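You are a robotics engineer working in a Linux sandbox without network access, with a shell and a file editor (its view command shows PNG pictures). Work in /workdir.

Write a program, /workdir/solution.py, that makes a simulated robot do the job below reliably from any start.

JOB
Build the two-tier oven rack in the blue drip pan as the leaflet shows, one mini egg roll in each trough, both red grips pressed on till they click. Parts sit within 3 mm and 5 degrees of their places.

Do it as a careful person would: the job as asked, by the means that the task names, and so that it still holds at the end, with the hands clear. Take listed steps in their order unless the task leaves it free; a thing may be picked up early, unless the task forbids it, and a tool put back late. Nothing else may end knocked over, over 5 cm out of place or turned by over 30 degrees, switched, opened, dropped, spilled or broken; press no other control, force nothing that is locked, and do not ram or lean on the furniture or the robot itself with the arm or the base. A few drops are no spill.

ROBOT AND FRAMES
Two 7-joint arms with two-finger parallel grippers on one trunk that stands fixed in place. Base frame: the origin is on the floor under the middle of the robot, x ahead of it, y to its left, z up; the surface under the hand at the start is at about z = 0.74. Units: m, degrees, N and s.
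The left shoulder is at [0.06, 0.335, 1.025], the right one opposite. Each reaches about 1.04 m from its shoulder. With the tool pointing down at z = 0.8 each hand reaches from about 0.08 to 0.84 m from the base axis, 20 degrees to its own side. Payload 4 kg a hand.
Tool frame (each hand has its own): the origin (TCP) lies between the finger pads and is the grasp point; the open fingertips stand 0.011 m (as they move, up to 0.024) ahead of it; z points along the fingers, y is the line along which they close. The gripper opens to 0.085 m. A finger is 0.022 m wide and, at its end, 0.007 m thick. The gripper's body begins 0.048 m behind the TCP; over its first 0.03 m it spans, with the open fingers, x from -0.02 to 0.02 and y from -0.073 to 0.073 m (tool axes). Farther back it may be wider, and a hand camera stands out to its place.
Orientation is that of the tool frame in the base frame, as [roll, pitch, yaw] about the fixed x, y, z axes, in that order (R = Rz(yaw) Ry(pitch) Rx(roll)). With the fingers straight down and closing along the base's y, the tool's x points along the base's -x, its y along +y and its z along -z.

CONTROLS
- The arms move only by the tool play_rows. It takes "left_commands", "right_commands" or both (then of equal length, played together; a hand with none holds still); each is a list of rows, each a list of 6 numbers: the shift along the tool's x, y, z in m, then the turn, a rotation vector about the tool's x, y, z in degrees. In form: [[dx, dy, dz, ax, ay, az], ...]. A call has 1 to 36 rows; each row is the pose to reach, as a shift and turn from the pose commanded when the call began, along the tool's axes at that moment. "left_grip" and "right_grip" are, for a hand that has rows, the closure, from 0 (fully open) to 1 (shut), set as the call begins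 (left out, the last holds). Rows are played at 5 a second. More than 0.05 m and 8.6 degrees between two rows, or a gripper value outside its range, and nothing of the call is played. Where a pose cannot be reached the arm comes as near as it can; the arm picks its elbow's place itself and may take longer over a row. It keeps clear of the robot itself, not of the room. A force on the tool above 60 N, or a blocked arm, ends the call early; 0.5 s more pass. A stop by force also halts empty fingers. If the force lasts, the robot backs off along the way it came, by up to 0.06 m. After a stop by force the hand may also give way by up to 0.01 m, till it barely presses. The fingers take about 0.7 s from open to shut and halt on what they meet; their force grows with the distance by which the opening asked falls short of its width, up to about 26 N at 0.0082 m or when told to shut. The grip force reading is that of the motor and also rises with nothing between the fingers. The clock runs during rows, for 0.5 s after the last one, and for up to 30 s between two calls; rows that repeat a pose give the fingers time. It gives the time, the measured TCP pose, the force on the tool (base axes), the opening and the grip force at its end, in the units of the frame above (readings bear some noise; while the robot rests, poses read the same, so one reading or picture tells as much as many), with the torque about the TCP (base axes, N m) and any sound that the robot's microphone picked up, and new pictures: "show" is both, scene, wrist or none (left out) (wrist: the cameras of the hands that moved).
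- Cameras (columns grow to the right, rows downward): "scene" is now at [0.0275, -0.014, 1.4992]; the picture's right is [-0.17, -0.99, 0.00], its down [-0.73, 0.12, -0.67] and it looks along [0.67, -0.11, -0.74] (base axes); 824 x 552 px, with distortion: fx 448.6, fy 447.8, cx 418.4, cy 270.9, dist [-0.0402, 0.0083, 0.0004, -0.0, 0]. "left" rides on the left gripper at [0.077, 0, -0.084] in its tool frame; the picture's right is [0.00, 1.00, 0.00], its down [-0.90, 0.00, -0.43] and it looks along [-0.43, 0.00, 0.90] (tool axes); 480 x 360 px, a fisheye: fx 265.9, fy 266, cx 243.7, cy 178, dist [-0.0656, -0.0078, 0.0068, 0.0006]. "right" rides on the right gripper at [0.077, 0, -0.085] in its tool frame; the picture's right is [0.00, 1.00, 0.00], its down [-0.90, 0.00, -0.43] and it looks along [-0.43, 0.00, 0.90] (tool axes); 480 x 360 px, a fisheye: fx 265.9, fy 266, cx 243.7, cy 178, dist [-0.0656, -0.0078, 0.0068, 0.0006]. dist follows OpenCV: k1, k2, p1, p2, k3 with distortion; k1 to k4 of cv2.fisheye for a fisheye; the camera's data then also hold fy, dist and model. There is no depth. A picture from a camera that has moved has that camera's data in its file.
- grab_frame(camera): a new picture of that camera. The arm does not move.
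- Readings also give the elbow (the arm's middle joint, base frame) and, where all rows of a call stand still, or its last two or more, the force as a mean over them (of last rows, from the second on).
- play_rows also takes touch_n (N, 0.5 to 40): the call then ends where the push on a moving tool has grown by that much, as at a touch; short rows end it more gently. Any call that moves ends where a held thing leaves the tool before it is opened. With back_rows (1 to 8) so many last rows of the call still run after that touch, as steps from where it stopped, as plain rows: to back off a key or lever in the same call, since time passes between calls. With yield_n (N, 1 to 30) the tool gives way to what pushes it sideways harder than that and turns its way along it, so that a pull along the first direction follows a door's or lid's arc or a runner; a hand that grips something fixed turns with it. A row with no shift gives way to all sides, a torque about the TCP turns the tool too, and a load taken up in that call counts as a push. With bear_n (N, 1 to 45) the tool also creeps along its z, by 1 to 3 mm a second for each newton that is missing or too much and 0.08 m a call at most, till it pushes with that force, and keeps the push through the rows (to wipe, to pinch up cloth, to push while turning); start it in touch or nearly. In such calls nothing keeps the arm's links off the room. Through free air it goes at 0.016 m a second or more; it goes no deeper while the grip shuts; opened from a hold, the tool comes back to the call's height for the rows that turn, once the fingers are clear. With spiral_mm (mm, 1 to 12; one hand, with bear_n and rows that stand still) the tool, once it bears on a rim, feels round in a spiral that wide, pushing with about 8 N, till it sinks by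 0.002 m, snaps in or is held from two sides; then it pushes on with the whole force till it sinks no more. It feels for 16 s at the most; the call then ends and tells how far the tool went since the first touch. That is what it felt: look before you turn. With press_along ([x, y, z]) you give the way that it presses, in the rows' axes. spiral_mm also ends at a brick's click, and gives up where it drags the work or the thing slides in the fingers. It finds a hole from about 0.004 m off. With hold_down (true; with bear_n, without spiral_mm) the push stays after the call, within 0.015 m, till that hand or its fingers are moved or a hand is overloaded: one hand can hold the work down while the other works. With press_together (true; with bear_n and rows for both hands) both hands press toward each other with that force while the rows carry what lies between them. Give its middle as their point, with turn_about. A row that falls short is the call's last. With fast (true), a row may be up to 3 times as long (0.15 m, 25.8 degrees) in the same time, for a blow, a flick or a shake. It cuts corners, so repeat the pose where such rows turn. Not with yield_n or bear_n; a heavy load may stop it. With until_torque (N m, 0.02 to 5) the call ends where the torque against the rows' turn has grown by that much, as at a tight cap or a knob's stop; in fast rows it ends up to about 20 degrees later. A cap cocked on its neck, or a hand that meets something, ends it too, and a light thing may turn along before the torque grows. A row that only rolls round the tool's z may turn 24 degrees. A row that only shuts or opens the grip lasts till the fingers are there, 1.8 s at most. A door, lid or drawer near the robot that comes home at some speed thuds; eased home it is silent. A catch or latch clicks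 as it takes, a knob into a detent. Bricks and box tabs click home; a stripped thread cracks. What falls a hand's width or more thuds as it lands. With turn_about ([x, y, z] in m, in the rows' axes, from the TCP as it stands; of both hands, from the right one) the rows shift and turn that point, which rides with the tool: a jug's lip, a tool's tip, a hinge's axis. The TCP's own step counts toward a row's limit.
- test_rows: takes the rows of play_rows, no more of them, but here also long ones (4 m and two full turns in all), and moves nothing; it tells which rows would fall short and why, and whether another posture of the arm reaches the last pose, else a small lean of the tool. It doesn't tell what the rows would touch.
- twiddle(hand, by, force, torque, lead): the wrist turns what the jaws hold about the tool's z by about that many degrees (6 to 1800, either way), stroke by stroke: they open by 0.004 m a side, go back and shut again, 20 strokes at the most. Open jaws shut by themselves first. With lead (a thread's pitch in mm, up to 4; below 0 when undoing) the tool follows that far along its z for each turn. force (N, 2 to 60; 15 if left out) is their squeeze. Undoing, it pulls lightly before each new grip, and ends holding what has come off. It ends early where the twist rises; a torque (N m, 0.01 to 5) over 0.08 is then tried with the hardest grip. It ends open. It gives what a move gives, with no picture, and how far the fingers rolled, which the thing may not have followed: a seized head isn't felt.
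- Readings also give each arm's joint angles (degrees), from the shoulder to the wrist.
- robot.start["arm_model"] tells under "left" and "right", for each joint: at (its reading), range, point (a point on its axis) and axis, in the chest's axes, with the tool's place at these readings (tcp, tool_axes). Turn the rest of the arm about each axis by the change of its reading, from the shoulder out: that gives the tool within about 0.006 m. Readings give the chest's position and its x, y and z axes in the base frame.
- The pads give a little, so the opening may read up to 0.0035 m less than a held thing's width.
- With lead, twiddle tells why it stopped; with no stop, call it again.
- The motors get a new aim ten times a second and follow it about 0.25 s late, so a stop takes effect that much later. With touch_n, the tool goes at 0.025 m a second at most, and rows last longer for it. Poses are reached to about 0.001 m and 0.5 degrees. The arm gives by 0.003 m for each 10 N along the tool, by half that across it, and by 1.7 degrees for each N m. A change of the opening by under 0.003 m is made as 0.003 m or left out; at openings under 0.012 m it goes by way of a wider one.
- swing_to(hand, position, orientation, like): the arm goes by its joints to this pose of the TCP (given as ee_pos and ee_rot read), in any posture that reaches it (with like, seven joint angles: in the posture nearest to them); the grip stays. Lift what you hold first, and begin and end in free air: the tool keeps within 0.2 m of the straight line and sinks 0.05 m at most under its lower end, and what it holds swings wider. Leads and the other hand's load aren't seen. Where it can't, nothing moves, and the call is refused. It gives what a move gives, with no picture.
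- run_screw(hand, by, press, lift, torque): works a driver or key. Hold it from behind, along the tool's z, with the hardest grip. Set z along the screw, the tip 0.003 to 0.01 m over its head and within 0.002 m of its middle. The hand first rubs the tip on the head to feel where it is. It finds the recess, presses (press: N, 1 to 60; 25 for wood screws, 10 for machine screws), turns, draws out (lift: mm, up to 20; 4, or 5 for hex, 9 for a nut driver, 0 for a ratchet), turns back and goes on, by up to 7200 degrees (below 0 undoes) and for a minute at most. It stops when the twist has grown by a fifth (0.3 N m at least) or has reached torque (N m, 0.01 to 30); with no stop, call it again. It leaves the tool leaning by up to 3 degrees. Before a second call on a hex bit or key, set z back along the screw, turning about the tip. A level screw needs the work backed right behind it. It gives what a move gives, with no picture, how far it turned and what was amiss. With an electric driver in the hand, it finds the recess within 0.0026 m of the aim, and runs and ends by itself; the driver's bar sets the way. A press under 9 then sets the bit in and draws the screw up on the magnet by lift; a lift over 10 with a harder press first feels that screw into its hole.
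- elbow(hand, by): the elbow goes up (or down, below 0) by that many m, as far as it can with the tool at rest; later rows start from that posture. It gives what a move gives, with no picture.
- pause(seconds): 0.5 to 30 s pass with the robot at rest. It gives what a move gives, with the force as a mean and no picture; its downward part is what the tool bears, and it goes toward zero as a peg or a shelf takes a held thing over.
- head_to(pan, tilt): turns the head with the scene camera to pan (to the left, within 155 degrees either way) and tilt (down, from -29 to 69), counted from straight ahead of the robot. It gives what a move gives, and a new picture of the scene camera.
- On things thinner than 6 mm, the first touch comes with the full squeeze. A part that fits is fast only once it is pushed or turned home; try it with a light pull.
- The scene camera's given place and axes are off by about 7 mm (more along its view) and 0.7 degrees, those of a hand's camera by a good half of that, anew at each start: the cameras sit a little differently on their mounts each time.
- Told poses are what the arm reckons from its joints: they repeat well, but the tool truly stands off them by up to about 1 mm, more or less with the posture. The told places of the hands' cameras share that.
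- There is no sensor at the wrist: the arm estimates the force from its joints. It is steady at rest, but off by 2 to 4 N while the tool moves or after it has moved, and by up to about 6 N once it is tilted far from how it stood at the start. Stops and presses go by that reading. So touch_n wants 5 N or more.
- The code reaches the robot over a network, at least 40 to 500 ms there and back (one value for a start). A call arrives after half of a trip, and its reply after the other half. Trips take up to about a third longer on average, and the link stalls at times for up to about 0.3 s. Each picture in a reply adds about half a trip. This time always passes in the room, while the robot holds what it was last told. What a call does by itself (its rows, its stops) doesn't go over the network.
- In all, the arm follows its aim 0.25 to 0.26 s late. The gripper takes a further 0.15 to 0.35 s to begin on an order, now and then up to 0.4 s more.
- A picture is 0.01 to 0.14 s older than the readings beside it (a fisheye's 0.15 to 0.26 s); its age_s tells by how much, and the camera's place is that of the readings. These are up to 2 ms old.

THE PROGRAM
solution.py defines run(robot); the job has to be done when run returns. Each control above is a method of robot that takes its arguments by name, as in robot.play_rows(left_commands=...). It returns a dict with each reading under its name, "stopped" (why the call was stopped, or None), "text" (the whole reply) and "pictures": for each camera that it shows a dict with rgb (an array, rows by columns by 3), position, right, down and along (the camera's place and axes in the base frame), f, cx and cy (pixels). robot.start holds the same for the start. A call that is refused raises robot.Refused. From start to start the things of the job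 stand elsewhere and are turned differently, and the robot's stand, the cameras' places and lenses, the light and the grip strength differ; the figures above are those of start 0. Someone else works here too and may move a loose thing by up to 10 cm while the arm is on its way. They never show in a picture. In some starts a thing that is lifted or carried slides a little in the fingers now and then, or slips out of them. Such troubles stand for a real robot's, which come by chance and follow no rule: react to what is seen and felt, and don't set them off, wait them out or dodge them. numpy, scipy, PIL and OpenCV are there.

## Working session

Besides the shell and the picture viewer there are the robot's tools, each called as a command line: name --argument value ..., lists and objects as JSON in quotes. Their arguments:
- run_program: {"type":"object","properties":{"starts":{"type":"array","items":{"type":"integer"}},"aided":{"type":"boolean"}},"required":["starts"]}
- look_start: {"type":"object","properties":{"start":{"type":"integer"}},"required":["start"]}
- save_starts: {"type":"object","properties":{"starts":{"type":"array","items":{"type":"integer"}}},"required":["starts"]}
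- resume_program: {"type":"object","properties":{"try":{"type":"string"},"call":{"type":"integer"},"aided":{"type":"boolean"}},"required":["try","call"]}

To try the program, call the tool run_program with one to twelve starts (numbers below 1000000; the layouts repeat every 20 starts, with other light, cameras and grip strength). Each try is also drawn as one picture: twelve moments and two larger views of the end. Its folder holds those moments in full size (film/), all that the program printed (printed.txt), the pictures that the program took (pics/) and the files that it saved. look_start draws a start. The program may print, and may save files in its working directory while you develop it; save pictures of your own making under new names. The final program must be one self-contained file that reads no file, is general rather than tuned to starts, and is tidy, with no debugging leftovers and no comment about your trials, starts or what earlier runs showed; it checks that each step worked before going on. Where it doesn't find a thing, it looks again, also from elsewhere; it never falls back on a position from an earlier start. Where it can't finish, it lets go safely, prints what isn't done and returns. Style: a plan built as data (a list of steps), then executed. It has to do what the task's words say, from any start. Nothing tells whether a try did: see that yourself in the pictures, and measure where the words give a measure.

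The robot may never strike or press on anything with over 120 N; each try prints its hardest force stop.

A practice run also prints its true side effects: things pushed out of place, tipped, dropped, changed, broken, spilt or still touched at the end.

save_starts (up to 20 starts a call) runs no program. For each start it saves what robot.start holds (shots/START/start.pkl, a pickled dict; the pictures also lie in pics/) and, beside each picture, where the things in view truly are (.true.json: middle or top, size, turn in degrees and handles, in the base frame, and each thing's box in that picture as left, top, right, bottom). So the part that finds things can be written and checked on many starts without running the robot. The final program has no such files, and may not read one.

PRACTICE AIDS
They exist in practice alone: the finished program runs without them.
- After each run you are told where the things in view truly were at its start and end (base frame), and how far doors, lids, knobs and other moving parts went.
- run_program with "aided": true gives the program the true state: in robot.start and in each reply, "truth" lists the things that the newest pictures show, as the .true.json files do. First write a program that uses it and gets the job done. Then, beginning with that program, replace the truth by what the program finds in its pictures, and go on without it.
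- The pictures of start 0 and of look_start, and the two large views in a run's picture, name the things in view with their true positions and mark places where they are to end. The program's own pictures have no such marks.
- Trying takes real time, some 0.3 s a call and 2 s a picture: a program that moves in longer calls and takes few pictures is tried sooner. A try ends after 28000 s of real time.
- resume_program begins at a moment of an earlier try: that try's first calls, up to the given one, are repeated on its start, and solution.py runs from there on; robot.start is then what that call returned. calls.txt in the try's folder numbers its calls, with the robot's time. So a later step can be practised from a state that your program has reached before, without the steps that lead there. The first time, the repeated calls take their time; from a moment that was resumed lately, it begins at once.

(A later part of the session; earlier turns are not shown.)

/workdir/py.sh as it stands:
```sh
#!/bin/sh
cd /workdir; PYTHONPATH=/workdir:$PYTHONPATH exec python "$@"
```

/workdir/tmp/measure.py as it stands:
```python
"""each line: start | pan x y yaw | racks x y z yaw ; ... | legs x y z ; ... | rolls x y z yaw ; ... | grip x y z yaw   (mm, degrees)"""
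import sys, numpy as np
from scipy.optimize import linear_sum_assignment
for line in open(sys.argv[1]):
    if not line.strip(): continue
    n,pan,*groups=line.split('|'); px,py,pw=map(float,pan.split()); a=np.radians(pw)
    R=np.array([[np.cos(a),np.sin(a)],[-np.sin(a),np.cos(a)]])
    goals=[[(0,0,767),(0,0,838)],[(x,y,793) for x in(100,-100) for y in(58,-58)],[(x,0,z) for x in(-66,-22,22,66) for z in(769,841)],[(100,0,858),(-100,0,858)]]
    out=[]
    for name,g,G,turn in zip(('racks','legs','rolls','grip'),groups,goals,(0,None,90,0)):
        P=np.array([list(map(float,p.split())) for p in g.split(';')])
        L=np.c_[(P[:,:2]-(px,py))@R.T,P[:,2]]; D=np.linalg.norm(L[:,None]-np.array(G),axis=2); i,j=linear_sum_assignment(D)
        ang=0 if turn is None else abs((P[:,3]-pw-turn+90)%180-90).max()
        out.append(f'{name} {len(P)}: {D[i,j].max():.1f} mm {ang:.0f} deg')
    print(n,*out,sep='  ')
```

```bash
cd /workdir && ./py.sh tmp/measure.py tmp/ends2.txt 2>&1 | tail -n 8; for d in runs/06[45]_start*; do echo "== $d: $(grep -c '^done:' $d/printed.txt) done"; grep -v '^done:' $d/printed.txt | cut -c1-170; done; for s in 45 61; do for d in runs/*_start$s; do echo "=== $d"; tail -n 8 $d/printed.txt | cut -c1-200; done; done
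```

```text
86  racks 2: 1.0 mm 0 deg  legs 4: 1.6 mm 0 deg  rolls 8: 1.7 mm 0 deg  grip 1: 1.2 mm 0 deg
87  racks 2: 1.0 mm 0 deg  legs 4: 1.3 mm 0 deg  rolls 8: 1.6 mm 0 deg  grip 1: 0.7 mm 0 deg
88  racks 2: 1.0 mm 0 deg  legs 4: 1.6 mm 0 deg  rolls 8: 2.3 mm 0 deg  grip 1: 1.3 mm 0 deg
89  racks 2: 1.4 mm 1 deg  legs 4: 1.8 mm 0 deg  rolls 8: 2.9 mm 1 deg  grip 1: 1.1 mm 1 deg
90  racks 2: 1.0 mm 1 deg  legs 4: 1.8 mm 0 deg  rolls 8: 2.2 mm 1 deg  grip 1: 1.4 mm 1 deg
91  racks 2: 0.0 mm 1 deg  legs 4: 1.8 mm 0 deg  rolls 8: 1.8 mm 1 deg  grip 1: 1.1 mm 1 deg
== runs/064_start80: 21 done
red grip on to the tab at 100 mm: the red grip has moved
== runs/064_start81: 21 done
== runs/064_start82: 21 done
== runs/064_start83: 21 done
== runs/064_start84: 21 done
== runs/064_start85: 21 done
egg roll into the upper trough at 22 mm: the egg roll sits 2.2 mm off its place, or askew
== runs/065_start86: 21 done
red grip on to the tab at 100 mm: the red grip has moved
red grip on to the tab at 100 mm: stopped in row 7 (right hand): the held thing left the tool; the commanded pose is now the measured one
red grip on to the tab at 100 mm: the red grip has slipped out of the hand
== runs/065_start87: 21 done
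== runs/065_start88: 21 done
egg roll into the upper trough at 22 mm: the fingers did not close on the egg roll
== runs/065_start89: 21 done
egg roll into the upper trough at -66 mm: the egg roll is not where it was
== runs/065_start90: 21 done
egg roll into the lower trough at -22 mm: the egg roll is not where it was
== runs/065_start91: 22 done
check the upper tier: out of place: egg roll into the upper trough at 66 mm
=== runs/044_start45
leg into the socket at -100, 58 mm: something is in the way
leg into the socket at -100, 58 mm: something is in the way
leg into the socket at -100, 58 mm: something is in the way
leg into the socket at -100, 58 mm: something is in the way
leg into the socket at -100, 58 mm: something is in the way
leg into the socket at -100, 58 mm: something is in the way
leg into the socket at -100, 58 mm: something is in the way
not done: leg into the socket at -100, 58 mm; leg into the socket at -100, -58 mm; leg into the socket at 100, -58 mm; check the lower tier; upper rack on to the legs; red grip on to the tab at -100 m
=== runs/045_start45
[347] egg roll into the upper trough at 22 mm: the egg roll sits 2.3 mm off its place, or askew
[364] VERDICT ok lower rack 0.0/0.0/0 egg roll 1.8/1.8/0 leg 1.4/1.4/0 upper rack 0.0/0.0/0 red grip 1.1/1.1/1
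[364] cpu 37 views 110
=== runs/046_start45
[63] CENTRE true [ 1. -1.] 0.0 seen [ 1.01 -0.19] 0.0 1.00 0.94
[96]    WATCH mini egg roll [0.485, 0.117, 0.758] 82.0 95
[96] egg roll into the lower trough at 22 mm: the egg roll has moved
[194] CENTRE true [ 1. -1.] 0.0 seen [ 0.74 -0.89] 0.2 0.99 0.93
[318] egg roll into the upper trough at -22 mm: the egg roll sits 2.1 mm off its place, or askew
[339] egg roll into the upper trough at 22 mm: the egg roll is not where it was
[372] VERDICT CHECK lower rack 1.4/1.4/0 egg roll 2.3/3.2/1 leg 1.4/2.2/0 upper rack 0.0/1.4/1 red grip 0.8/2.4/1
[372] cpu 48 views 116
=== runs/051_start61
leg into the socket at 100, -58 mm: the leg has slipped out of the hand
leg into the socket at 100, -58 mm: the fingers did not close on the leg
leg into the socket at 100, -58 mm: the leg is not where it was
leg into the socket at 100, -58 mm: the fingers did not close on the leg
leg into the socket at 100, -58 mm: the fingers did not close on the leg
leg into the socket at 100, -58 mm: the fingers did not close on the leg
leg into the socket at 100, -58 mm: the fingers did not close on the leg
not done: leg into the socket at 100, -58 mm; check the lower tier; centre the lower tier; upper rack on to the legs; red grip on to the tab at -100 mm; red grip on to the tab at 100 mm; egg roll into
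=== runs/052_start61
[82]    WATCH mini egg roll [0.534, 0.005, 0.758] -1.0 6
[367] VERDICT ok lower rack 0.0/0.0/1 egg roll 1.8/1.6/1 leg 1.2/1.6/0 upper rack 0.0/0.0/1 red grip 1.1/0.7/0
[367] cpu 39 views 110
=== runs/053_start61
[585] SLID leg (-0.4 0.2 1.6|0.0 t127) in tool [-0.08  0.29 -1.69]
[587] SLID leg (-0.9 1.8 3.0|0.0 t178) in tool [-1.01 -1.23 -3.24]
[589] SLID leg (-0.4 -2.1 2.8|0.0 t128) in tool [-1.44 -0.96 -3.1 ]
[597] GAUGED slide 0.0
[601]    text ['the right tool went since the first touch: [-0.0062, 0.0004, -0.0035]']
[603] SLID leg (-0.6 1.2 -0.5|0.0 t178) in tool [ 1.08 -0.8  -0.38]
[614] VERDICT CHECK lower rack 2.2/2.2/0 egg roll 0.9/3.1/0 leg 32.6/32.5/0
[614] cpu 251 views 203
```

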